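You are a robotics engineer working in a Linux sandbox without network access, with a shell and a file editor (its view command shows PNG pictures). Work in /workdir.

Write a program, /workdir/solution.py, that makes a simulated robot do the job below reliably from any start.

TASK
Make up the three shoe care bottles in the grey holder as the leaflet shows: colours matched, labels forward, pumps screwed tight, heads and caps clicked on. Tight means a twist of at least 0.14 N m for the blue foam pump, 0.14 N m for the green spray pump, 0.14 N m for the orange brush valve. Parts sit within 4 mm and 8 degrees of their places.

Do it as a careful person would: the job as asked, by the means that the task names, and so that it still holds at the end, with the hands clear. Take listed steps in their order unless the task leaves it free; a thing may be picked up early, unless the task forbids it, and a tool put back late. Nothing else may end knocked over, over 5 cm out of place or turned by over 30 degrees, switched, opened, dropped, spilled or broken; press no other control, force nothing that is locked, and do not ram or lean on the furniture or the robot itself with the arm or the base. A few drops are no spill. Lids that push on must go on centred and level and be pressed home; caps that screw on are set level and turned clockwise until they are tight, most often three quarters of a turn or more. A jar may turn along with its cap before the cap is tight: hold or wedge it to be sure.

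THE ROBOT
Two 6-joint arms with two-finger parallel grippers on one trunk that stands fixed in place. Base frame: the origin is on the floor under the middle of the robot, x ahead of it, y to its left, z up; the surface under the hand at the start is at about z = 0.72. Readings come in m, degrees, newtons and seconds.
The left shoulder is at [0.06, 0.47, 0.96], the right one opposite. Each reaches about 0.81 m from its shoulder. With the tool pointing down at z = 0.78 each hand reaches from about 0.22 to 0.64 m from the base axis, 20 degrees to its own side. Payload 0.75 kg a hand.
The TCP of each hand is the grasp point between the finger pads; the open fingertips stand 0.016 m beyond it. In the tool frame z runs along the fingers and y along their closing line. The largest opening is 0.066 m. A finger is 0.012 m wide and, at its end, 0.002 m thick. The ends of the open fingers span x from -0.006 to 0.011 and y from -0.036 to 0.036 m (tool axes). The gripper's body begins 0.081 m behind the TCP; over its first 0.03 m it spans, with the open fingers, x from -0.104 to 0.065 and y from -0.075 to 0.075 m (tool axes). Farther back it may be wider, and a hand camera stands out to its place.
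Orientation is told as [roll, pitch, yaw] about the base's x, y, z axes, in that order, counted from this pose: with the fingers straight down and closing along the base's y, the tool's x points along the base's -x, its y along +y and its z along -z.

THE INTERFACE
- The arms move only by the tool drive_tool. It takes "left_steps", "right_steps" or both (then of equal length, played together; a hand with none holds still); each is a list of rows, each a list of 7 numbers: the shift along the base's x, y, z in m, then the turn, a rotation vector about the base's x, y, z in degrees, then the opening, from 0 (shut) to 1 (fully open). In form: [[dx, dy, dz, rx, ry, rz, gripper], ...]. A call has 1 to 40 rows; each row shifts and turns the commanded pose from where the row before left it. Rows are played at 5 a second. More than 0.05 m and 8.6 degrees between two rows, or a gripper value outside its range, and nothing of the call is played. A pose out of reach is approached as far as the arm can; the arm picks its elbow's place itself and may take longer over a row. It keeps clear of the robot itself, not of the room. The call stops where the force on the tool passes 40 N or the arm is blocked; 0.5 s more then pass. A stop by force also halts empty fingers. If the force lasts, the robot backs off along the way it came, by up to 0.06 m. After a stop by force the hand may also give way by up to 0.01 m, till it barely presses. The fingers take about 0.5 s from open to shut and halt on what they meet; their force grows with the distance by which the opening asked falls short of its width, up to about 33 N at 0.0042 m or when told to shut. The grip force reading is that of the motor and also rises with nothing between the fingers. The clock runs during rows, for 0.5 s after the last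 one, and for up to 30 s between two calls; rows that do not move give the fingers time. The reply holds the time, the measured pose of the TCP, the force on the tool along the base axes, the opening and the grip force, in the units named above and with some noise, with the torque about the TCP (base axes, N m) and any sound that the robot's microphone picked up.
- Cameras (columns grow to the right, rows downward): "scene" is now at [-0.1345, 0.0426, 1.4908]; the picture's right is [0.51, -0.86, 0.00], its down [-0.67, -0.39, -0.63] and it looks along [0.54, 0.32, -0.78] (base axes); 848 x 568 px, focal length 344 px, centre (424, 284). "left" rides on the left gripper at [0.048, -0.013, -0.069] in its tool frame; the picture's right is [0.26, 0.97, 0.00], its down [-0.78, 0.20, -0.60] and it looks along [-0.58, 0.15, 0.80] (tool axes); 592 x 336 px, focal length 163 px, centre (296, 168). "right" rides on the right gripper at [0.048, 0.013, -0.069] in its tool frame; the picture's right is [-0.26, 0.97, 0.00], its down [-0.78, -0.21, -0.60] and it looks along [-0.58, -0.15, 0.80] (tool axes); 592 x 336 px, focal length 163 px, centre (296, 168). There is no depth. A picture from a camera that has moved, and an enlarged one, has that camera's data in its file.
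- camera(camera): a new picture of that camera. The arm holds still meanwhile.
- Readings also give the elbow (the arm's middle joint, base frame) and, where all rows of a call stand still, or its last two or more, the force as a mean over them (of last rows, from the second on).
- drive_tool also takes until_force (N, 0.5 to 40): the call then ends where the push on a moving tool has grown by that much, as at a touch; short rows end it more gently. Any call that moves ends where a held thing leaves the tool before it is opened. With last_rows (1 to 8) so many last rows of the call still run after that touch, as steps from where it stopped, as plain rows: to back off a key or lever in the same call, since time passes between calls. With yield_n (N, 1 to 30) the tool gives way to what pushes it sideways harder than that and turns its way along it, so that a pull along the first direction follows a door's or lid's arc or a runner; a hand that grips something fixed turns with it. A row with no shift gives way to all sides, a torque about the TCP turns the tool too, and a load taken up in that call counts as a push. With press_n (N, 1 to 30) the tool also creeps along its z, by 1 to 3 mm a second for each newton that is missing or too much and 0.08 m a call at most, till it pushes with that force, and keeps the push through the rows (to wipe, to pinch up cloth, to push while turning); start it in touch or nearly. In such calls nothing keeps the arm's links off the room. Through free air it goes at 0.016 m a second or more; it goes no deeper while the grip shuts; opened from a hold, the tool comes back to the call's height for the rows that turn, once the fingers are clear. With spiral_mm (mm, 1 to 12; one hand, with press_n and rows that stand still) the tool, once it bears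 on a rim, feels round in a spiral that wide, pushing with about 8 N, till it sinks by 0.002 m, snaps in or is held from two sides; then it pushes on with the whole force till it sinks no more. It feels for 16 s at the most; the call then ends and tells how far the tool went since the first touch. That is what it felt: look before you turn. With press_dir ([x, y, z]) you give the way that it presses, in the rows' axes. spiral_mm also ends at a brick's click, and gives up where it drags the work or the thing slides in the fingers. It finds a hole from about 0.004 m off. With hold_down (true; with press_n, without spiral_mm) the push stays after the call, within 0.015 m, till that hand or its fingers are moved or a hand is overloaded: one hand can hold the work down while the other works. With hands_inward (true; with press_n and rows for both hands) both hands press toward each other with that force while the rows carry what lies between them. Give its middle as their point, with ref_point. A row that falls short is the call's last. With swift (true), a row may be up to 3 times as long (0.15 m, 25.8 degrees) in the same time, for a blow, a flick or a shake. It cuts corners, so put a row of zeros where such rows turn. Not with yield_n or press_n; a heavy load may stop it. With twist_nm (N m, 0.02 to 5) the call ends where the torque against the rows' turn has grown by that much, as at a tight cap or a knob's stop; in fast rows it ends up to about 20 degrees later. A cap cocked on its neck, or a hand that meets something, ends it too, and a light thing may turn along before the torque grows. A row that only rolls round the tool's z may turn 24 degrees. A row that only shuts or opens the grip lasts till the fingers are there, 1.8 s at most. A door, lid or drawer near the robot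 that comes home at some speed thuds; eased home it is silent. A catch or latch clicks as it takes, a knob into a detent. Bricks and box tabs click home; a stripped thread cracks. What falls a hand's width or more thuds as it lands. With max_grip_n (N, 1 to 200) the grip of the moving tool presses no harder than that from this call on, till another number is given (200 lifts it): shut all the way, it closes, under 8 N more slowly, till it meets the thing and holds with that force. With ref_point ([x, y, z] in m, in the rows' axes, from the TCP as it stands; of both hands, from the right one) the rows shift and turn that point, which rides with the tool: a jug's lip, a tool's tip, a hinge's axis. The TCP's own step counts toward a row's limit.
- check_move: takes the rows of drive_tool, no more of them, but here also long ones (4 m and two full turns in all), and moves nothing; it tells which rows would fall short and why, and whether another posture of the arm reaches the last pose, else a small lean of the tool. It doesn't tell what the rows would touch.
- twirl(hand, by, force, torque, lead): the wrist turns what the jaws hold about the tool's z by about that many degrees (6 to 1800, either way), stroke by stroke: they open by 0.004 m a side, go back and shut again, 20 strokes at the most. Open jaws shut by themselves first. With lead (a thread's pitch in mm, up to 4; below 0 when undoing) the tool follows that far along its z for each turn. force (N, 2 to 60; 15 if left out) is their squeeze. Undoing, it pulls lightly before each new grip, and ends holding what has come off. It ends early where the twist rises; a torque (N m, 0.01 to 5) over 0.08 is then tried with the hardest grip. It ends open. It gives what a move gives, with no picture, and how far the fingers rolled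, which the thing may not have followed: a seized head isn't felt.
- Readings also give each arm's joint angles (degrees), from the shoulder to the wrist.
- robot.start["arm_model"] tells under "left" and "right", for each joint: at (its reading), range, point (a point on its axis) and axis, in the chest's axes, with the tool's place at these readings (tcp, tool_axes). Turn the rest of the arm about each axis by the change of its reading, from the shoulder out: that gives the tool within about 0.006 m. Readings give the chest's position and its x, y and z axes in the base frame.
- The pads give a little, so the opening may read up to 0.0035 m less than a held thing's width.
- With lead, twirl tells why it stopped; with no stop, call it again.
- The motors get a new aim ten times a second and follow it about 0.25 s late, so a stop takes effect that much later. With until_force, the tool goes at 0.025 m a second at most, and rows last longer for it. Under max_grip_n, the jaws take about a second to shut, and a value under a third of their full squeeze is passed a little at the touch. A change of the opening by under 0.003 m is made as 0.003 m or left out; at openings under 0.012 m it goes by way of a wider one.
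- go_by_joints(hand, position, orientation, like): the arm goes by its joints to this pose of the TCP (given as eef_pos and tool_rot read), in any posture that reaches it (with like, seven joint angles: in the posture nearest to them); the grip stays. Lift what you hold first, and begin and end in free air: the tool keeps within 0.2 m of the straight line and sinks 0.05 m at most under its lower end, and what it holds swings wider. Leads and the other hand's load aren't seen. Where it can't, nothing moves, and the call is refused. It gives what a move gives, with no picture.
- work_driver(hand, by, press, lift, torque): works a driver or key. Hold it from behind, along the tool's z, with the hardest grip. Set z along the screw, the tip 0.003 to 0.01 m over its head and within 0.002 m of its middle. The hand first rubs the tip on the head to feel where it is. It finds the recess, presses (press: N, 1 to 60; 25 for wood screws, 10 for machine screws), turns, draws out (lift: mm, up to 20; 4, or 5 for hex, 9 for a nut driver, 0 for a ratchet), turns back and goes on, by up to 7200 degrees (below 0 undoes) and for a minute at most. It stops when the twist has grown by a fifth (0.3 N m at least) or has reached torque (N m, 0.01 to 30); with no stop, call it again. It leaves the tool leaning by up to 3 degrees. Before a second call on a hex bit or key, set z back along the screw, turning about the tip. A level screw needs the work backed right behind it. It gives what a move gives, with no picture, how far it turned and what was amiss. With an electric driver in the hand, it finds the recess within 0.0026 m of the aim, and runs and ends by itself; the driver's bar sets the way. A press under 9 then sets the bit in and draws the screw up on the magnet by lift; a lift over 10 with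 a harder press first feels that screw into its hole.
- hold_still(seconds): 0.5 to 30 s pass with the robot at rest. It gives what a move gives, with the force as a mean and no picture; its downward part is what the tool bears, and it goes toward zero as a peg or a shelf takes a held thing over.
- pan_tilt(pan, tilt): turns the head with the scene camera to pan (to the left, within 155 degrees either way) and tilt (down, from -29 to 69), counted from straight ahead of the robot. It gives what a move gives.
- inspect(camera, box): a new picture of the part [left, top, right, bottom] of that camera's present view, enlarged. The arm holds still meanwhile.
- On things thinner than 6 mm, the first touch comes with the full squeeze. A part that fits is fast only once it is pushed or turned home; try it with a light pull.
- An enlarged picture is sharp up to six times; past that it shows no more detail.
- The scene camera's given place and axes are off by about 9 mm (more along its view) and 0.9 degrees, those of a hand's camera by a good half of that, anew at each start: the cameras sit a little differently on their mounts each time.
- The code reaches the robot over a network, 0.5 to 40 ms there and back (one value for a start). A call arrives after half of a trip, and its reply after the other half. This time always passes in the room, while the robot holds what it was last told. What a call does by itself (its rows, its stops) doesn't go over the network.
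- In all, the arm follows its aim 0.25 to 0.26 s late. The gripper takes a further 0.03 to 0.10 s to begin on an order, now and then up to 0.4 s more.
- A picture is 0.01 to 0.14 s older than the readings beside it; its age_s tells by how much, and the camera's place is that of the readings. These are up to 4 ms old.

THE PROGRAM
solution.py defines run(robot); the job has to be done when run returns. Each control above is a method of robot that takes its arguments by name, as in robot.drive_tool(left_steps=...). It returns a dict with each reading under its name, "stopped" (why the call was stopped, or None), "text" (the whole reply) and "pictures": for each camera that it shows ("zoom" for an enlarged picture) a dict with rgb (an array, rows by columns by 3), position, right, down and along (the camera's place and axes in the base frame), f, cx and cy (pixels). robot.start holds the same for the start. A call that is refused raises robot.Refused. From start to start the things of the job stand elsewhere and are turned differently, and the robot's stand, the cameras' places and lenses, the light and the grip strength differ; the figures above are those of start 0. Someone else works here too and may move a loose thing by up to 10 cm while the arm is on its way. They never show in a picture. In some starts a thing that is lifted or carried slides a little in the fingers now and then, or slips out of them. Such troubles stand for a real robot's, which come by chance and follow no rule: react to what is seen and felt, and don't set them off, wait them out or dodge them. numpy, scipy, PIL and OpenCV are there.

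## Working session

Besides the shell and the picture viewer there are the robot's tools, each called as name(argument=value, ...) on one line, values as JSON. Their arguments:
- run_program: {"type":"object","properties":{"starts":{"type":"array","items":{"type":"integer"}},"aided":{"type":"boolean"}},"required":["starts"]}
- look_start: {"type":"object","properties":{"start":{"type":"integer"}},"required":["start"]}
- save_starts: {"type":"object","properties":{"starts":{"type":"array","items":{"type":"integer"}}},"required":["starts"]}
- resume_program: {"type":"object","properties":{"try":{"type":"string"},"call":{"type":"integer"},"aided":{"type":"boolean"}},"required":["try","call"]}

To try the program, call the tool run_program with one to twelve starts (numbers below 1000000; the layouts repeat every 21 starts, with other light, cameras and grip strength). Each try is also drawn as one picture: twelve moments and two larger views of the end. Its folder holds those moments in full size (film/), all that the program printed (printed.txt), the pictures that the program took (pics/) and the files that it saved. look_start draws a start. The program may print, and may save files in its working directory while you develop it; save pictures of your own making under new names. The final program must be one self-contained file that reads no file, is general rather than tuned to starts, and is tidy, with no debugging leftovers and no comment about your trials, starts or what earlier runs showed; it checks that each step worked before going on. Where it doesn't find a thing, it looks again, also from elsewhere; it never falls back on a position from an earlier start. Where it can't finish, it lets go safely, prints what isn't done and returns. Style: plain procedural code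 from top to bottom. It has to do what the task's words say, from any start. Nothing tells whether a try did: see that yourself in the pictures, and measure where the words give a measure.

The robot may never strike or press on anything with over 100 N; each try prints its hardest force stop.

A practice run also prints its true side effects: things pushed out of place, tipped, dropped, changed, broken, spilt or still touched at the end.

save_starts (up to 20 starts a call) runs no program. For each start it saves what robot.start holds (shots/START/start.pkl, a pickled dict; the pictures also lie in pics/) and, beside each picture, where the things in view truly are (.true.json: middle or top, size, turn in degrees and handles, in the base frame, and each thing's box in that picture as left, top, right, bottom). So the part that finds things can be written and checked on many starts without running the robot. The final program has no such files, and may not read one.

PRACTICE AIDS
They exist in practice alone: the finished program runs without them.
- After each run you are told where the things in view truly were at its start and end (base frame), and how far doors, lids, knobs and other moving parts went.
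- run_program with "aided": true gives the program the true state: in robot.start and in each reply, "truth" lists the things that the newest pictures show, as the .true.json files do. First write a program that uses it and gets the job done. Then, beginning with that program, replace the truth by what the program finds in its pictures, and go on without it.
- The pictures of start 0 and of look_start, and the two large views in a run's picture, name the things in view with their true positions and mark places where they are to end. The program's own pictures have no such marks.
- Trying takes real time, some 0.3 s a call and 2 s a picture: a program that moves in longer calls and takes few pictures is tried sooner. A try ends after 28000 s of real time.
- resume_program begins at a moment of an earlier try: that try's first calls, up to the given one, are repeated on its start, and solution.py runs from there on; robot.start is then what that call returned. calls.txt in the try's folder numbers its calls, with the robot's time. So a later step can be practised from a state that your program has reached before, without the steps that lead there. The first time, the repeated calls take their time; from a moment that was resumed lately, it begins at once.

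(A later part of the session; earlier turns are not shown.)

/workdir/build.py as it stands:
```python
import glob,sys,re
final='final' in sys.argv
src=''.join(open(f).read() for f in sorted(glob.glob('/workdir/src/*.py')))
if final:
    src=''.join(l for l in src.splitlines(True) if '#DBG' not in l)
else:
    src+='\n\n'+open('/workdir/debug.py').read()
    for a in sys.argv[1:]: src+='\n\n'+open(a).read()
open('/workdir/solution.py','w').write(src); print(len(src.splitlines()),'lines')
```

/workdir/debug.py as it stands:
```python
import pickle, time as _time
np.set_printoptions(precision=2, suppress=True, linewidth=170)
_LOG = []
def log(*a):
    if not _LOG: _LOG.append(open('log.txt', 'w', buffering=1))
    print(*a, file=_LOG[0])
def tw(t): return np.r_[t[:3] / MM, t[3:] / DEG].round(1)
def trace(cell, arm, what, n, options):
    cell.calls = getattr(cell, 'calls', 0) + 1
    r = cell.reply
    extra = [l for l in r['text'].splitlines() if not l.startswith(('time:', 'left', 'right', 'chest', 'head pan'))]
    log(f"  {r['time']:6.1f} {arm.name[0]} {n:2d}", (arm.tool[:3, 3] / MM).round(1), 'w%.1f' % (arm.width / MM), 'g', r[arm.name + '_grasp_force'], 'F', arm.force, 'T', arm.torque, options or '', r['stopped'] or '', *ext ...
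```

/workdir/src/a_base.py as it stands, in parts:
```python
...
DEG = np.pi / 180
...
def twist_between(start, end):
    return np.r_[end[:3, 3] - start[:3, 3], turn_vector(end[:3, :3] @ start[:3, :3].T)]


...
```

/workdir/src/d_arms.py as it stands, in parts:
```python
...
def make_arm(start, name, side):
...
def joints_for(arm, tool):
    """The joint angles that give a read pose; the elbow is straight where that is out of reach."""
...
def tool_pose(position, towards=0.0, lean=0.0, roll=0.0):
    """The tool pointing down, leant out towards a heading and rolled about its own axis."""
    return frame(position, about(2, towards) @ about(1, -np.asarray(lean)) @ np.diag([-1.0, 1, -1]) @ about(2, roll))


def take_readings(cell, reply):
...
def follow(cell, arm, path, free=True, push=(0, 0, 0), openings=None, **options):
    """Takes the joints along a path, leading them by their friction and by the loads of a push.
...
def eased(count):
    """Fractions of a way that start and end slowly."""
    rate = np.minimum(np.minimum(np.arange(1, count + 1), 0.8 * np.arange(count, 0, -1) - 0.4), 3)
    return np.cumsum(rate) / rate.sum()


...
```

run_program(starts=[0,1], aided=true)

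```text
start 0: the program ran to its end; ended at 82 s after 76 calls; force stops 0; side effects: none; picture: runs/008_start0/film.png
truly, at the start (base frame, m): blue bottle middle [0.395, 0.286, 0.771], turned -48.0 degrees; green bottle middle [0.41, 0.47, 0.771], turned 89.0 degrees; orange bottle middle [0.316, 0.395, 0.771], turned 174.0 degrees; blue foam pump middle [0.45, 0.334, 0.776], turned 164.0 degrees; blue foam head middle [0.511, 0.002, 0.729], turned 158.0 degrees; pale blue cap middle [0.412, -0.103, 0.74], turned -171.0 degrees; green spray pump middle [0.412, -0.007, 0.737], turned -43.0 degrees; green spray button middle [0.304, 0.278, 0.729], turned 141.0 degrees; pale green cap middle [0.338, 0.188, 0.74], turned 95.0 degrees; orange brush valve middle [0.398, 0.182, 0.737], turned 57.0 degrees; orange brush head middle [0.349, 0.102, 0.731], turned -7.0 degrees; pale orange cap middle [0.437, 0.123, 0.74], turned -10.0 degrees; neutral polish lid middle [0.57, 0.1, 0.74], turned -80.0 degrees; neutral polish tin middle [0.57, 0.1, 0.731], turned -80.0 degrees; dryer door middle [0.53, -0.217, 0.844], turned to 0.0 degrees (shut 0.0, open 110.0); yellow tray middle [0.405, 0.655, 0.731], turned -90.0 degrees
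truly, at the end (base frame, m): blue bottle middle [0.395, 0.286, 0.771], turned -48.0 degrees; green bottle middle [0.41, 0.47, 0.771], turned 89.0 degrees; orange bottle middle [0.316, 0.395, 0.771], turned 174.0 degrees; blue foam pump middle [0.45, 0.334, 0.776], turned 164.0 degrees; blue foam head middle [0.511, 0.002, 0.729], turned 158.0 degrees; pale blue cap middle [0.412, -0.103, 0.74], turned -171.0 degrees; green spray pump middle [0.412, -0.007, 0.737], turned -43.0 degrees; green spray button middle [0.304, 0.278, 0.729], turned 141.0 degrees; pale green cap middle [0.338, 0.188, 0.74], turned 95.0 degrees; orange brush valve middle [0.398, 0.182, 0.737], turned 57.0 degrees; orange brush head middle [0.349, 0.102, 0.731], turned -7.0 degrees; pale orange cap middle [0.437, 0.123, 0.74], turned -10.0 degrees; dryer start key middle [0.532, -0.388, 0.996], slid to -0.0 (shut 0.0, open 0.004); dryer dial middle [0.526, -0.3, 0.988], turned to 0.0 degrees (shut 0.0, open 180.0); yellow tray middle [0.405, 0.655, 0.731], turned -90.0 degrees; dryer door middle [0.53, -0.217, 0.844], turned to -0.0 degrees (shut 0.0, open 110.0)
truly, parts that move: dryer door turns from 0 (shut) to 110 (open) degrees: 0 at the start, 0 to 0 on the way, -0 at the end; dryer start key slides from 0 (shut) to 4 (open) mm: -0 at the start, -0 to -0 on the way, -0 at the end; dryer dial turns from 0 (shut) to 180 (open) degrees: 0 at the start, 0 to 0 on the way, 0 at the end

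start 1: the program ran to its end; ended at 79 s after 72 calls; force stops 0; side effects: none; picture: runs/008_start1/film.png
truly, at the start (base frame, m): blue bottle middle [0.312, -0.006, 0.771], turned 137.0 degrees; green bottle middle [0.328, 0.149, 0.771], turned 166.0 degrees; orange bottle middle [0.421, 0.154, 0.771], turned 18.0 degrees; blue foam pump middle [0.343, -0.189, 0.737], turned 162.0 degrees; blue foam head middle [0.393, -0.103, 0.729], turned 95.0 degrees; pale blue cap middle [0.315, -0.11, 0.74], turned -72.0 degrees; green spray pump middle [0.526, 0.023, 0.737], turned 167.0 degrees; green spray button middle [0.387, -0.047, 0.729], turned 37.0 degrees; pale green cap middle [0.444, -0.17, 0.74], turned 66.0 degrees; orange brush valve middle [0.558, -0.06, 0.74], turned -24.0 degrees; orange brush head middle [0.447, -0.329, 0.731], turned -60.0 degrees; pale orange cap middle [0.319, -0.369, 0.74], turned 140.0 degrees; neutral polish lid middle [0.57, -0.2, 0.74], turned -80.0 degrees; neutral polish tin middle [0.57, -0.2, 0.731], turned -80.0 degrees; yellow tray middle [0.405, 0.355, 0.731], turned -90.0 degrees; dryer door middle [0.53, -0.517, 0.844], turned to 0.0 degrees (shut 0.0, open 110.0)
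truly, at the end (base frame, m): blue bottle middle [0.312, -0.006, 0.771], turned 137.0 degrees; green bottle middle [0.328, 0.149, 0.771], turned 166.0 degrees; orange bottle middle [0.421, 0.154, 0.771], turned 18.0 degrees; blue foam pump middle [0.343, -0.189, 0.737], turned 162.0 degrees; blue foam head middle [0.393, -0.103, 0.729], turned 95.0 degrees; pale blue cap middle [0.315, -0.11, 0.74], turned -72.0 degrees; green spray pump middle [0.526, 0.023, 0.737], turned 167.0 degrees; green spray button middle [0.387, -0.047, 0.729], turned 37.0 degrees; pale green cap middle [0.444, -0.17, 0.74], turned 66.0 degrees; orange brush valve middle [0.558, -0.06, 0.74], turned -24.0 degrees; orange brush head middle [0.447, -0.329, 0.731], turned -60.0 degrees; pale orange cap middle [0.319, -0.369, 0.74], turned 140.0 degrees; dryer dial middle [0.526, -0.6, 0.988], turned to 0.0 degrees (shut 0.0, open 180.0); dryer door middle [0.53, -0.517, 0.844], turned to -0.0 degrees (shut 0.0, open 110.0); dryer start key middle [0.532, -0.688, 0.996], slid to -0.0 (shut 0.0, open 0.004); yellow tray middle [0.405, 0.355, 0.731], turned -90.0 degrees
truly, parts that move: dryer door turns from 0 (shut) to 110 (open) degrees: 0 at the start, 0 to 0 on the way, -0 at the end; dryer dial turns from 0 (shut) to 180 (open) degrees: 0 at the start, 0 to 0 on the way, 0 at the end; dryer start key slides from 0 (shut) to 4 (open) mm: -0 at the start, -0 to -0 on the way, -0 at the end
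```

```bash
cd /workdir && head -42 runs/008_start0/log.txt | cut -c1-140; grep err runs/008_start*/log.txt | cut -d: -f2
```

```text
     2.2 l  8 [ 280.1  499.9 1029. ] w66.0 g 0.0 F [ 2.1 -0.3  0.5] T [-0.01  0.01  0.03]  
     3.1 l  2 [ 279.9  500.8 1030.9] w66.0 g 0.0 F [-0.4 -0.4 -2. ] T [-0.01 -0.03  0.04]  
     4.0 l  2 [ 279.7  501.1 1029.2] w66.0 g 0.1 F [0.7 0.5 2. ] T [-0.02  0.04 -0.05]  
     4.9 l  2 [ 279.5  500.8 1029.6] w66.0 g 0.1 F [-0.9  0.6 -1.5] T [ 0.05 -0.01 -0.03]  
     5.8 l  2 [ 279.8  500.1 1030.2] w66.0 g 0.0 F [-1.5  0.4 -2.4] T [ 0.02 -0.04  0.  ]  
err [ 0.1 -0.1 -1.   0.1  0.2 -0.2] -> [-0.2  0.1  0.2  0.3  0.3 -0.3] 4
    11.2 r 24 [ 280.5 -500.6 1029. ] w66.0 g 0.1 F [2.5 0.7 0.7] T [ 0.01 -0.01 -0.04]  
    12.1 r  2 [ 280.1 -500.4 1030.9] w66.0 g 0.0 F [ 0.2 -0.2 -1.5] T [0.   0.03 0.  ]  
    13.0 r  2 [ 280.  -499.9 1029.5] w66.0 g 0.0 F [ 0.2 -0.4  1.6] T [0.03 0.05 0.03]  
err [ 0.5 -0.6 -1.   0.1  0.1 -0. ] -> [ 0.   0.1 -0.5  0.1  0.   0.1] 2
    16.9 l 10 [359.8 378.6 951. ] w66.0 g 0.0 F [-1.3  1.1  0.1] T [ 0.02  0.03 -0.02]  
    17.9 l  2 [360.8 379.  950.4] w66.0 g 0.1 F [0.3 0.7 1.2] T [-0.01  0.02  0.02]  
    18.8 l  2 [360.4 381.4 949. ] w66.0 g 0.1 F [ 2.3 -0.8 -0.4] T [0.04 0.   0.03]  
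    19.7 l  2 [359.4 380.6 950.7] w66.0 g 0.1 F [ 1.   0.5 -1.6] T [ 0.04  0.   -0.05]  
    20.6 l  2 [360.8 379.4 949.3] w66.0 g 0.2 F [-1.9  1.5 -1.3] T [ 0.01  0.02 -0.02]  
    21.5 l  2 [360.  380.4 949.8] w66.0 g 0.1 F [ 3.4 -1.1  0.4] T [-0.01 -0.02  0.05]  
err [-0.2 -1.4  1.  -0.1 -0.1  0.3] -> [-0.   0.4 -0.2  0.1 -0.2  0.2] 5
    25.5 l 17 [418.7 259.2 918.9] w66.0 g 0.1 F [-0.6  0.5  0.4] T [-0.02  0.05 -0.01]  
    26.4 l  2 [418.8 260.9 918.9] w66.0 g 0.0 F [-1.2 -0.2  0. ] T [ 0.01 -0.06  0.03]  
    27.3 l  2 [421.1 259.6 921.4] w66.0 g 0.0 F [-1.4  0.8 -0.5] T [-0.03 -0.03 -0.03]  
    28.2 l  2 [419.9 259.6 920.5] w66.0 g 0.1 F [ 3.1  0.6 -0.5] T [-0.01  0.04 -0.01]  
    29.1 l  2 [418.8 260.1 919.1] w66.0 g 0.0 F [ 0.7 -1.1  0.6] T [ 0.02  0.04 -0.02]  
    30.1 l  2 [419.5 259.1 920.2] w66.0 g 0.0 F [-1.7  1.2  0.5] T [ 0.   -0.04  0.05]  
err [-1.3 -0.8 -1.1  0.3  0.1 -0.2] -> [-0.5 -0.9  0.2 -0.   0.3 -0. ] 5
    34.2 l 18 [451.  479.8 920.2] w66.0 g 0.1 F [-2.1 -0.3  0.8] T [-0.02  0.05 -0.02]  
    35.1 l  2 [450.7 480.4 921.1] w66.0 g 0.0 F [ 2.3 -0.1 -0.1] T [ 0.   -0.03  0.02]  
    36.0 l  2 [449.6 480.4 919.6] w66.0 g 0.0 F [ 2.5  0.8 -0.1] T [-0.01  0.   -0.05]  
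    37.0 l  2 [450.1 480.5 919.6] w66.0 g 0.0 F [-1.  -0.3 -0.5] T [-0.02  0.03 -0.02]  
    37.9 l  2 [448.6 479.2 919.8] w66.0 g 0.0 F [ 0.5  1.1 -1.8] T [-0.03 -0.01 -0.06]  
    38.8 l  2 [448.7 479.3 919.6] w66.0 g 0.0 F [-3.5 -0.3  0.3] T [-0.04  0.05  0.03]  
err [ 1.  -0.2  0.2  0.  -0.4 -0.2] -> [-1.3 -0.7 -0.4  0.  -0.  -0.3] 5
    44.4 l 25 [ 281.8  500.3 1032. ] w66.0 g 0.0 F [1.1 0.2 0.4] T [-0.05 -0.03 -0.04]  
    45.3 l  2 [ 280.5  499.6 1030.6] w66.0 g 0.0 F [2.1 1.  1.5] T [ 0.01  0.   -0.04]  
    46.2 l  2 [ 280.4  499.6 1030.3] w66.0 g 0.1 F [2.9 0.5 1.7] T [-0.01  0.06  0.02]  
    47.1 l  2 [ 279.5  499.4 1029. ] w66.0 g 0.1 F [1.5 0.8 1.2] T [-0.01  0.02  0.02]  
    48.0 l  2 [ 279.5  500.1 1030.5] w66.0 g 0.0 F [-2.  -0.9 -1.2] T [0.03 0.03 0.02]  
    48.9 l  2 [ 280.3  500.  1030. ] w66.0 g 0.0 F [-0.6  0.2  0.3] T [-0.03  0.03 -0.05]  
err [ 1.8  0.3  2.   0.4  0.1 -0.3] -> [ 0.3  0.   0.  -0.  -0.2 -0.3] 5
    53.2 r 19 [359.  -80.2 947.8] w66.0 g 0.0 F [-1.8 -2.8 -0.9] T [-0.07  0.    0.05]  
    54.2 r  2 [359.6 -79.5 949.2] w66.0 g 0.1 F [-2.7 -1.8 -0.3] T [ 0.03 -0.05  0.01]  
    55.1 r  2 [359.4 -79.9 951. ] w66.0 g 0.0 F [ 0.5  0.2 -1.2] T [ 0.07 -0.01 -0.02]  
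    56.0 r  2 [359.7 -79.5 948.7] w66.0 g 0.0 F [-0.7 -0.7  0.3] T [ 0.02  0.02 -0.08]  
err [ 0.1 -0.1 -1.   0.1  0.2 -0.2] -> [-0.2  0.1  0.2  0.3  0.3 -0.3] 4
err [ 0.5 -0.6 -1.   0.1  0.1 -0. ] -> [ 0.   0.1 -0.5  0.1  0.   0.1] 2
err [-0.2 -1.4  1.  -0.1 -0.1  0.3] -> [-0.   0.4 -0.2  0.1 -0.2  0.2] 5
err [-1.3 -0.8 -1.1  0.3  0.1 -0.2] -> [-0.5 -0.9  0.2 -0.   0.3 -0. ] 5
err [ 1.  -0.2  0.2  0.  -0.4 -0.2] -> [-1.3 -0.7 -0.4  0.  -0.  -0.3] 5
err [ 1.8  0.3  2.   0.4  0.1 -0.3] -> [ 0.3  0.   0.  -0.  -0.2 -0.3] 5
err [-1.  -0.2 -2.2 -0.2  0.2 -0.1] -> [ 0.1 -0.  -0.  -0.1  0.1 -0.1] 5
err [ 0.  -0.8 -4.2 -0.4  0.1  0.1] -> [-0.4  0.8  1.1  0.2  0.3 -0.3] 5
err [-1.4  1.9 -0.2  0.1  0.2  0.1] -> [-0.9  0.2 -0.5  0.3  0.2  0.3] 5
err [ 6.4 -5.   2.  -0.5 -0.1  0.2] -> [-0.1 -1.2  0.2 -0.3  0.  -0.3] 5
err [-0.3  0.2  0.6  0.1  0.3 -0. ] -> [-0.3 -0.4 -0.9  0.1 -0.2  0. ] 5
err [ 0.7  0.5 -0.2 -0.1  0.2  0.1] -> [ 1.   0.6  1.2 -0.1  0.1 -0.1] 5
err [-0.4 -3.2 -2.6 -0.  -0.1 -0.1] -> [ 0.6 -0.3  2.8 -0.2 -0.2  0.2] 5
err [-0.2  4.4 -3.7  0.9  0.4 -0.4] -> [ 1.1  1.3  1.   0.2 -0.3  0.2] 5
err [ 0.4 -0.9  4.  -0.5  0.  -0.2] -> [ 0.   0.3  0.   0.  -0.1  0. ] 3
err [ 0.4 -0.6  1.1 -0.  -0.2 -0.1] -> [ 0.4  0.3 -0.3  0.  -0.   0. ] 2
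err [ 2.3  0.7 -1.1 -0.   0.1  0.1] -> [-1.1 -0.1 -0.7 -0.1  0.2  0.3] 5
err [-3.4 -2.5 -1.2 -0.3  0.5  0.2] -> [-0.  -0.3  0.  -0.2  0.1 -0.2] 5
err [ 0.1  2.5  0.4  0.3 -0.2  0.7] -> [-0.1 -0.4  0.   0.1  0.3  0.1] 2
err [-0.1 -0.6  1.7 -0.2 -0.2 -0.2] -> [-0.1  0.7  0.5 -0.  -0.  -0.2] 5
```

```bash
cd /workdir && cat runs/008_start0/pics/000_left.json; cat > exp2.py <<'E'
def run(robot):
    cell=Record(robot=robot,arms=[make_arm(robot.start,'left',1),make_arm(robot.start,'right',-1)])
    take_readings(cell,robot.start); arm=cell.arms[0]
    q=joints_for(arm,tool_pose((0.48,0.1,.93),-40*DEG,35*DEG)); follow(cell,arm,arm.q+eased(20)[:,None]*(q-arm.q))
    T0=arm.tool; q0=arm.q
    def rows(R,tag):
        take_readings(cell,robot.drive_tool(left_steps=[list(map(float,r))+[1] for r in R]))
        log(tag,tw(twist_between(T0,arm.tool)),(arm.q-q0)/DEG,cell.reply['left_joint angles'],arm.force)
    for k in range(8): rows([[0,0,1e-5*(-1)**k,0,0,0]]*2,'tiny')
    for k in range(12): rows([[-.0003,-.0004,0,0,0,0],[0]*6],'side')
    for k in range(12): rows([[.0003,.0004,0,0,0,0],[0]*6],'back')
    rows([[0,0,-.004,0,0,0]]*5+[[0]*6],'down')
    for k in range(10): rows([[0,0,-.0005,0,0,0],[0]*6],'down')
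    for k in range(3):
        rows([[0,0,.02,0,0,0],[0]*6],'upfast');rows([[0,0,-.02,0,0,0],[0]*6],'dnfast')
    for k in range(3):
        rows([[0,0,.002,0,0,0]]*10+[[0]*6],'upslow');rows([[0,0,-.002,0,0,0]]*10+[[0]*6],'dnslow')
E
python3 build.py exp2.py
```

```text
{"position": [0.2912, 0.4154, 1.1143], "right": [-0.2551, 0.9669, 0.0061], "down": [0.7866, 0.2038, 0.5828], "along": [0.5623, 0.1536, -0.8125], "f": 162.8, "cx": 296.0, "cy": 168.0, "age_s": 0.048}717 lines
```

run_program(starts=[1], aided=true)

```text
start 1: the program ran to its end; ended at 67 s after 56 calls; force stops 0; side effects: none; picture: runs/009_start1/film.png
truly, at the start (base frame, m): blue bottle middle [0.312, -0.006, 0.771], turned 137.0 degrees; green bottle middle [0.328, 0.149, 0.771], turned 166.0 degrees; orange bottle middle [0.421, 0.154, 0.771], turned 18.0 degrees; blue foam pump middle [0.343, -0.189, 0.737], turned 162.0 degrees; blue foam head middle [0.393, -0.103, 0.729], turned 95.0 degrees; pale blue cap middle [0.315, -0.11, 0.74], turned -72.0 degrees; green spray pump middle [0.526, 0.023, 0.737], turned 167.0 degrees; green spray button middle [0.387, -0.047, 0.729], turned 37.0 degrees; pale green cap middle [0.444, -0.17, 0.74], turned 66.0 degrees; orange brush valve middle [0.558, -0.06, 0.74], turned -24.0 degrees; orange brush head middle [0.447, -0.329, 0.731], turned -60.0 degrees; pale orange cap middle [0.319, -0.369, 0.74], turned 140.0 degrees; neutral polish lid middle [0.57, -0.2, 0.74], turned -80.0 degrees; neutral polish tin middle [0.57, -0.2, 0.731], turned -80.0 degrees; yellow tray middle [0.405, 0.355, 0.731], turned -90.0 degrees; dryer door middle [0.53, -0.517, 0.844], turned to 0.0 degrees (shut 0.0, open 110.0)
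truly, at the end (base frame, m): blue bottle middle [0.312, -0.006, 0.771], turned 137.0 degrees; green bottle middle [0.328, 0.149, 0.771], turned 166.0 degrees; orange bottle middle [0.421, 0.154, 0.771], turned 18.0 degrees; blue foam pump middle [0.343, -0.189, 0.737], turned 162.0 degrees; blue foam head middle [0.393, -0.103, 0.729], turned 95.0 degrees; pale blue cap middle [0.315, -0.11, 0.74], turned -72.0 degrees; green spray pump middle [0.526, 0.023, 0.737], turned 167.0 degrees; green spray button middle [0.387, -0.047, 0.729], turned 37.0 degrees; pale green cap middle [0.444, -0.17, 0.74], turned 66.0 degrees; orange brush valve middle [0.558, -0.06, 0.74], turned -24.0 degrees; orange brush head middle [0.447, -0.329, 0.731], turned -60.0 degrees; pale orange cap middle [0.319, -0.369, 0.74], turned 140.0 degrees; grey cloth middle [0.657, 0.008, 0.722], its own corners [[0.522, 0.132, 0.722], [0.531, -0.117, 0.724], [0.783, -0.111, 0.722], [0.774, 0.139, 0.722]], 100% lying open; spare plastic tub middle [0.66, 0.24, 0.751], turned -87.0 degrees; yellow tray middle [0.405, 0.355, 0.731], turned -90.0 degrees; neutral polish lid middle [0.57, -0.2, 0.74], turned -80.0 degrees
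truly, parts that move: dryer door turns from 0 (shut) to 110 (open) degrees: 0 at the start, 0 to 0 on the way, 0 at the end
```

```bash
cd /workdir && cut -c1-150 runs/009_start1/log.txt
```

```text
     4.8 l 21 [479.7 100.8 928.1] w66.0 g 0.0 F [0.5 0.1 0.5] T [ 0.01  0.03 -0.01]  
tiny [-0.   0.1 -0.2  0.   0.   0. ] [ 0.01  0.    0.04 -0.01 -0.04  0.01] [41.9, 22.8, 0.0, 91.1, -2.9, 31.6, 3.7] [-0.2 -1.1  0.7]
tiny [-0.1  0.2 -0.5  0.  -0.   0. ] [ 0.01  0.    0.1  -0.   -0.1   0.01] [41.9, 22.8, 0.0, 91.1, -2.9, 31.6, 3.7] [ 0.1 -0.1  0.2]
tiny [ 0.   0.3 -0.8 -0.   0.   0. ] [ 0.03  0.03  0.12 -0.02 -0.15  0.04] [41.9, 22.8, 0.0, 91.1, -2.9, 31.6, 3.8] [-0.2 -0.2  0.2]
tiny [-0.1  0.4 -1.   0.1  0.1  0. ] [ 0.03  0.05  0.08 -0.03 -0.04  0.05] [41.9, 22.8, 0.0, 91.1, -2.9, 31.6, 3.8] [ 0.1  0.  -0.1]
tiny [-0.1  0.5 -1.3  0.1  0.1 -0. ] [ 0.04  0.06  0.13 -0.04 -0.09  0.06] [41.9, 22.8, 0.0, 91.1, -2.9, 31.6, 3.8] [0.  0.1 0.2]
tiny [-0.3  0.4 -1.6  0.1  0.1  0. ] [ 0.01  0.07  0.17 -0.01 -0.15  0.01] [41.9, 22.9, 0.0, 91.1, -2.9, 31.6, 3.8] [-0.6  0.9  1.4]
tiny [-0.3  0.5 -1.7  0.1  0.1  0. ] [ 0.02  0.07  0.2  -0.02 -0.17  0.03] [41.9, 22.9, 0.0, 91.2, -2.9, 31.6, 3.8] [0.3 0.5 1. ]
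tiny [-0.3  0.5 -1.9  0.1  0.1  0. ] [ 0.02  0.08  0.22 -0.01 -0.2   0.02] [41.9, 22.9, 0.0, 91.2, -2.9, 31.6, 3.8] [-0.3  0.1  1.3]
side [-0.4  0.6 -2.1  0.1  0.2  0. ] [ 0.03  0.11  0.18 -0.03 -0.09  0.04] [41.9, 22.9, 0.0, 91.2, -2.9, 31.6, 3.8] [-0.9 -0.7  1. ]
side [-0.3  0.5 -2.1  0.1  0.   0.1] [-0.02  0.1   0.23  0.23 -0.23 -0.22] [41.9, 22.9, 0.0, 91.2, -3.0, 31.5, 3.8] [ 0.1 -0.3  0.4]
side [-0.3  0.6 -2.3  0.1  0.   0.1] [-0.01  0.11  0.27  0.22 -0.27 -0.21] [41.9, 22.9, 0.0, 91.2, -3.0, 31.5, 3.8] [ 0.4 -0.2  1. ]
side [ 0.   0.5 -2.2  0.1 -0.1  0.2] [-0.02  0.12  0.27  0.36 -0.37 -0.42] [41.9, 22.9, 0.0, 91.2, -3.1, 31.4, 4.0] [0.3 0.  1.3]
side [-0.1  0.9 -2.7  0.1  0.1  0.2] [ 0.03  0.13  0.31  0.21 -0.33 -0.33] [41.9, 23.0, 0.0, 91.3, -3.2, 31.4, 4.1] [-1.6  1.   1.1]
side [-0.4  0.5 -2.8  0.1  0.   0.4] [-0.11  0.15  0.3   0.66 -0.32 -0.91] [41.9, 23.0, 0.0, 91.3, -3.4, 31.4, 4.4] [-0.9  0.3  1.4]
side [-0.6  0.2 -3.1  0.1  0.   0.4] [-0.15  0.18  0.31  0.71 -0.36 -0.99] [42.0, 23.0, 0.0, 91.3, -3.4, 31.4, 4.5] [0.8 0.5 0.2]
side [-0.7  0.2 -3.2  0.1  0.   0.4] [-0.16  0.18  0.34  0.72 -0.39 -1.01] [42.0, 23.0, 0.0, 91.3, -3.4, 31.4, 4.5] [-0.6 -0.1  1.6]
side [-0.7  0.1 -3.4  0.1  0.   0.4] [-0.17  0.2   0.34  0.74 -0.41 -1.03] [42.0, 23.0, 0.0, 91.3, -3.4, 31.4, 4.5] [-0.2  0.7  1.2]
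side [-1.  -0.1 -3.5  0.2  0.1  0.4] [-0.21  0.23  0.27  0.76 -0.27 -1.09] [42.1, 23.0, 0.0, 91.3, -3.5, 31.4, 4.6] [ 0.2 -0.3  0.8]
side [-1.1 -0.2 -3.6  0.2  0.1  0.4] [-0.23  0.24  0.28  0.78 -0.29 -1.12] [42.1, 23.0, 0.0, 91.3, -3.5, 31.4, 4.6] [0.7 0.6 1.2]
side [-1.4 -0.3 -3.7  0.2  0.1  0.4] [-0.27  0.22  0.34  0.83 -0.32 -1.19] [42.1, 23.0, 0.0, 91.3, -3.6, 31.4, 4.7] [0.1 0.9 0.4]
back [-1.5 -0.4 -3.9  0.2  0.1  0.4] [-0.29  0.23  0.36  0.85 -0.35 -1.22] [42.1, 23.0, 0.0, 91.3, -3.6, 31.4, 4.7] [-0.7 -0.3  0.7]
back [-1.5 -0.4 -4.   0.2  0.1  0.4] [-0.29  0.24  0.36  0.85 -0.37 -1.22] [42.1, 23.1, 0.0, 91.3, -3.6, 31.4, 4.7] [-0.3  0.1 -0.4]
back [-1.6 -0.4 -4.1  0.2  0.1  0.4] [-0.29  0.24  0.39  0.86 -0.39 -1.24] [42.1, 23.1, 0.0, 91.3, -3.6, 31.4, 4.7] [-0.5  0.7  0.8]
back [-1.5 -0.4 -4.3  0.3  0.2  0.4] [-0.28  0.3   0.29  0.83 -0.25 -1.2 ] [42.2, 23.1, 0.0, 91.3, -3.6, 31.4, 4.7] [ 0.2 -0.2  0.2]
back [-1.8 -0.3 -4.5  0.3  0.3  0.3] [-0.25  0.3   0.3   0.59 -0.16 -0.98] [42.1, 23.1, 0.0, 91.3, -3.5, 31.5, 4.7] [-1.   1.1  0.1]
back [-1.9 -0.4 -4.6  0.2  0.4  0.3] [-0.25  0.3   0.31  0.51 -0.18 -0.99] [42.1, 23.1, 0.0, 91.3, -3.4, 31.5, 4.7] [ 0.  -0.5  0.5]
back [-1.9 -0.4 -4.7  0.2  0.4  0.3] [-0.25  0.31  0.31  0.51 -0.2  -0.99] [42.1, 23.1, 0.0, 91.3, -3.4, 31.5, 4.7] [-1.1  0.8  1. ]
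back [-1.9 -0.3 -4.8  0.2  0.4  0.3] [-0.24  0.31  0.34  0.5  -0.22 -0.97] [42.1, 23.1, 0.0, 91.4, -3.4, 31.5, 4.7] [ 0.1 -0.8  0.3]
back [-2.3 -0.5 -5.2  0.1  0.4  0.3] [-0.25  0.31  0.42  0.33 -0.31 -0.83] [42.1, 23.1, 0.0, 91.4, -3.3, 31.5, 4.6] [-0.1 -0.3  0.6]
back [-2.3 -0.4 -5.3  0.2  0.4  0.3] [-0.29  0.31  0.45  0.56 -0.33 -1.06] [42.1, 23.1, 0.0, 91.4, -3.3, 31.5, 4.6] [ 0.3 -0.9  0.7]
back [-2.2 -0.6 -5.3  0.1  0.4  0.3] [-0.25  0.34  0.39  0.33 -0.31 -0.84] [42.1, 23.1, 0.0, 91.4, -3.2, 31.4, 4.5] [-0.4  0.   0.9]
back [-1.7  0.1 -5.1  0.2  0.4  0.3] [-0.19  0.31  0.4   0.45 -0.29 -0.88] [42.0, 23.1, 0.0, 91.4, -3.1, 31.4, 4.3] [ 0.2 -0.5  0.4]
down [ -2.    0.1 -19.9  -0.2   0.    0.1] [-0.12  1.32  2.08  0.29 -3.5  -0.61] [42.0, 24.1, 0.0, 93.1, -3.2, 28.2, 4.3] [0.8 0.  1.2]
down [ -1.8   0.6 -22.2  -0.1   0.2   0.1] [-0.06  1.55  2.1   0.2  -3.55 -0.48] [42.0, 24.3, 0.0, 93.1, -3.2, 28.2, 4.3] [-0.9  0.5  0.6]
down [ -1.4   0.9 -22.2  -0.1   0.2   0.2] [-0.02  1.57  2.07  0.28 -3.54 -0.6 ] [41.9, 24.4, 0.0, 93.1, -3.2, 28.1, 4.3] [-1.5 -0.1  0.6]
down [ -1.4   1.  -22.4  -0.1   0.2   0.2] [-0.01  1.58  2.11  0.27 -3.58 -0.58] [41.9, 24.4, 0.0, 93.1, -3.2, 28.1, 4.3] [-0.3 -0.3  0.7]
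down [ -1.3   1.  -23.8  -0.1   0.2   0.2] [-0.    1.71  2.18  0.28 -3.79 -0.59] [41.9, 24.5, 0.0, 93.1, -3.2, 28.0, 4.3] [-0.7  0.5  0.2]
down [ -1.3   1.1 -24.   -0.1   0.2   0.2] [ 0.01  1.72  2.21  0.27 -3.83 -0.58] [41.9, 24.5, 0.0, 93.1, -3.2, 28.0, 4.3] [-0.2  0.2  0.3]
down [ -1.    0.9 -23.9  -0.1   0.1   0.2] [ 0.01  1.74  2.2   0.28 -3.94 -0.58] [41.9, 24.5, 0.0, 93.2, -3.2, 27.8, 4.3] [ 0.7 -0.2  0.8]
down [ -0.9   0.8 -24.3  -0.1   0.1   0.2] [ 0.01  1.8   2.19  0.29 -3.98 -0.59] [41.9, 24.6, 0.0, 93.2, -3.2, 27.7, 4.3] [-0.8  0.6  1.1]
down [ -0.8   0.6 -24.9  -0.1   0.1   0.2] [ 0.    1.89  2.17  0.31 -4.05 -0.62] [41.9, 24.7, 0.0, 93.2, -3.2, 27.6, 4.3] [-0.5 -0.6  1.9]
down [ -0.8   0.7 -25.1  -0.1   0.1   0.2] [ 0.01  1.89  2.2   0.3  -4.09 -0.61] [41.9, 24.7, 0.0, 93.2, -3.2, 27.6, 4.3] [-0.4  0.3  0.2]
down [ -1.2   1.  -26.9   0.    0.3   0.2] [ 0.01  2.03  2.28  0.3  -4.1  -0.61] [41.9, 24.9, 0.0, 93.2, -3.2, 27.6, 4.3] [-0.5  0.6  0.4]
upfast [ -3.2   3.3 -25.4   1.3   1.7   0.2] [ 0.04  2.    1.22  0.08 -1.11 -0.35] [41.9, 24.8, 0.0, 92.2, -3.0, 30.6, 4.1] [ 0.5 -1.8 -1.2]
dnfast [  0.5  -0.4 -25.3  -0.1  -0.    0.1] [-0.    2.17  1.83  0.42 -4.09 -0.64] [41.9, 25.0, 0.0, 92.8, -3.1, 27.6, 4.2] [ 0.5 -0.3  1.1]
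upfast [ -2.4   3.2 -25.7   1.4   1.6   0.3] [ 0.03  2.14  1.05  0.37 -1.07 -0.52] [41.8, 24.9, 0.0, 92.0, -3.1, 30.7, 4.1] [-0.9  1.  -2.1]
dnfast [  0.    0.5 -26.4   0.1   0.    0.2] [-0.02  2.16  1.99  0.73 -4.03 -0.85] [41.9, 25.0, 0.0, 93.0, -3.4, 27.7, 4.4] [ 0.5 -0.6  1. ]
upfast [ -3.    3.8 -26.3   1.4   1.6   0.4] [ 0.03  2.05  1.32  0.4  -1.26 -0.72] [41.9, 24.8, 0.0, 92.3, -3.3, 30.5, 4.4] [-0.3  0.4 -1.1]
dnfast [  1.   -0.3 -24.3  -0.1  -0.    0.2] [ 0.02  2.13  1.68  0.49 -3.9  -0.75] [41.9, 24.9, 0.0, 92.7, -3.3, 27.8, 4.4] [-0.2 -0.5  1.6]
upslow [ -3.4   3.7 -25.7   1.3   1.7   0.2] [ 0.06  1.96  1.35  0.07 -1.21 -0.33] [41.8, 24.7, 0.0, 92.3, -2.9, 30.5, 4.0] [-0.2 -0.4 -1.5]
dnslow [ -0.4   0.4 -26.1  -0.1   0.2   0.1] [ 0.04  2.09  2.04  0.13 -4.04 -0.34] [41.8, 24.9, 0.0, 93.1, -2.8, 27.6, 3.8] [-0.9  0.1  0.9]
upslow [ -4.    4.2 -26.2   1.3   1.8   0.1] [ 0.12  1.9   1.52 -0.31 -1.23  0.14] [41.7, 24.7, 0.0, 92.5, -2.5, 30.5, 3.5] [-0.1 -0.1 -1.9]
dnslow [  0.    0.5 -25.2  -0.1   0.1  -0. ] [ 0.11  2.02  2.01 -0.07 -4.04 -0.03] [41.7, 24.8, 0.0, 93.0, -2.6, 27.7, 3.5] [ 0.5 -0.5  0.6]
upslow [ -4.    4.2 -25.1   1.3   1.8   0.1] [ 0.12  1.8   1.44 -0.32 -1.06  0.15] [41.7, 24.6, 0.0, 92.4, -2.4, 30.7, 3.4] [ 0.6 -0.2 -1.6]
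dnslow [  0.    0.9 -26.4  -0.1   0.2  -0.1] [ 0.18  2.11  2.08 -0.27 -4.1   0.28] [41.7, 24.9, 0.0, 93.1, -2.5, 27.6, 3.3] [ 0.5 -0.5  1.4]
```

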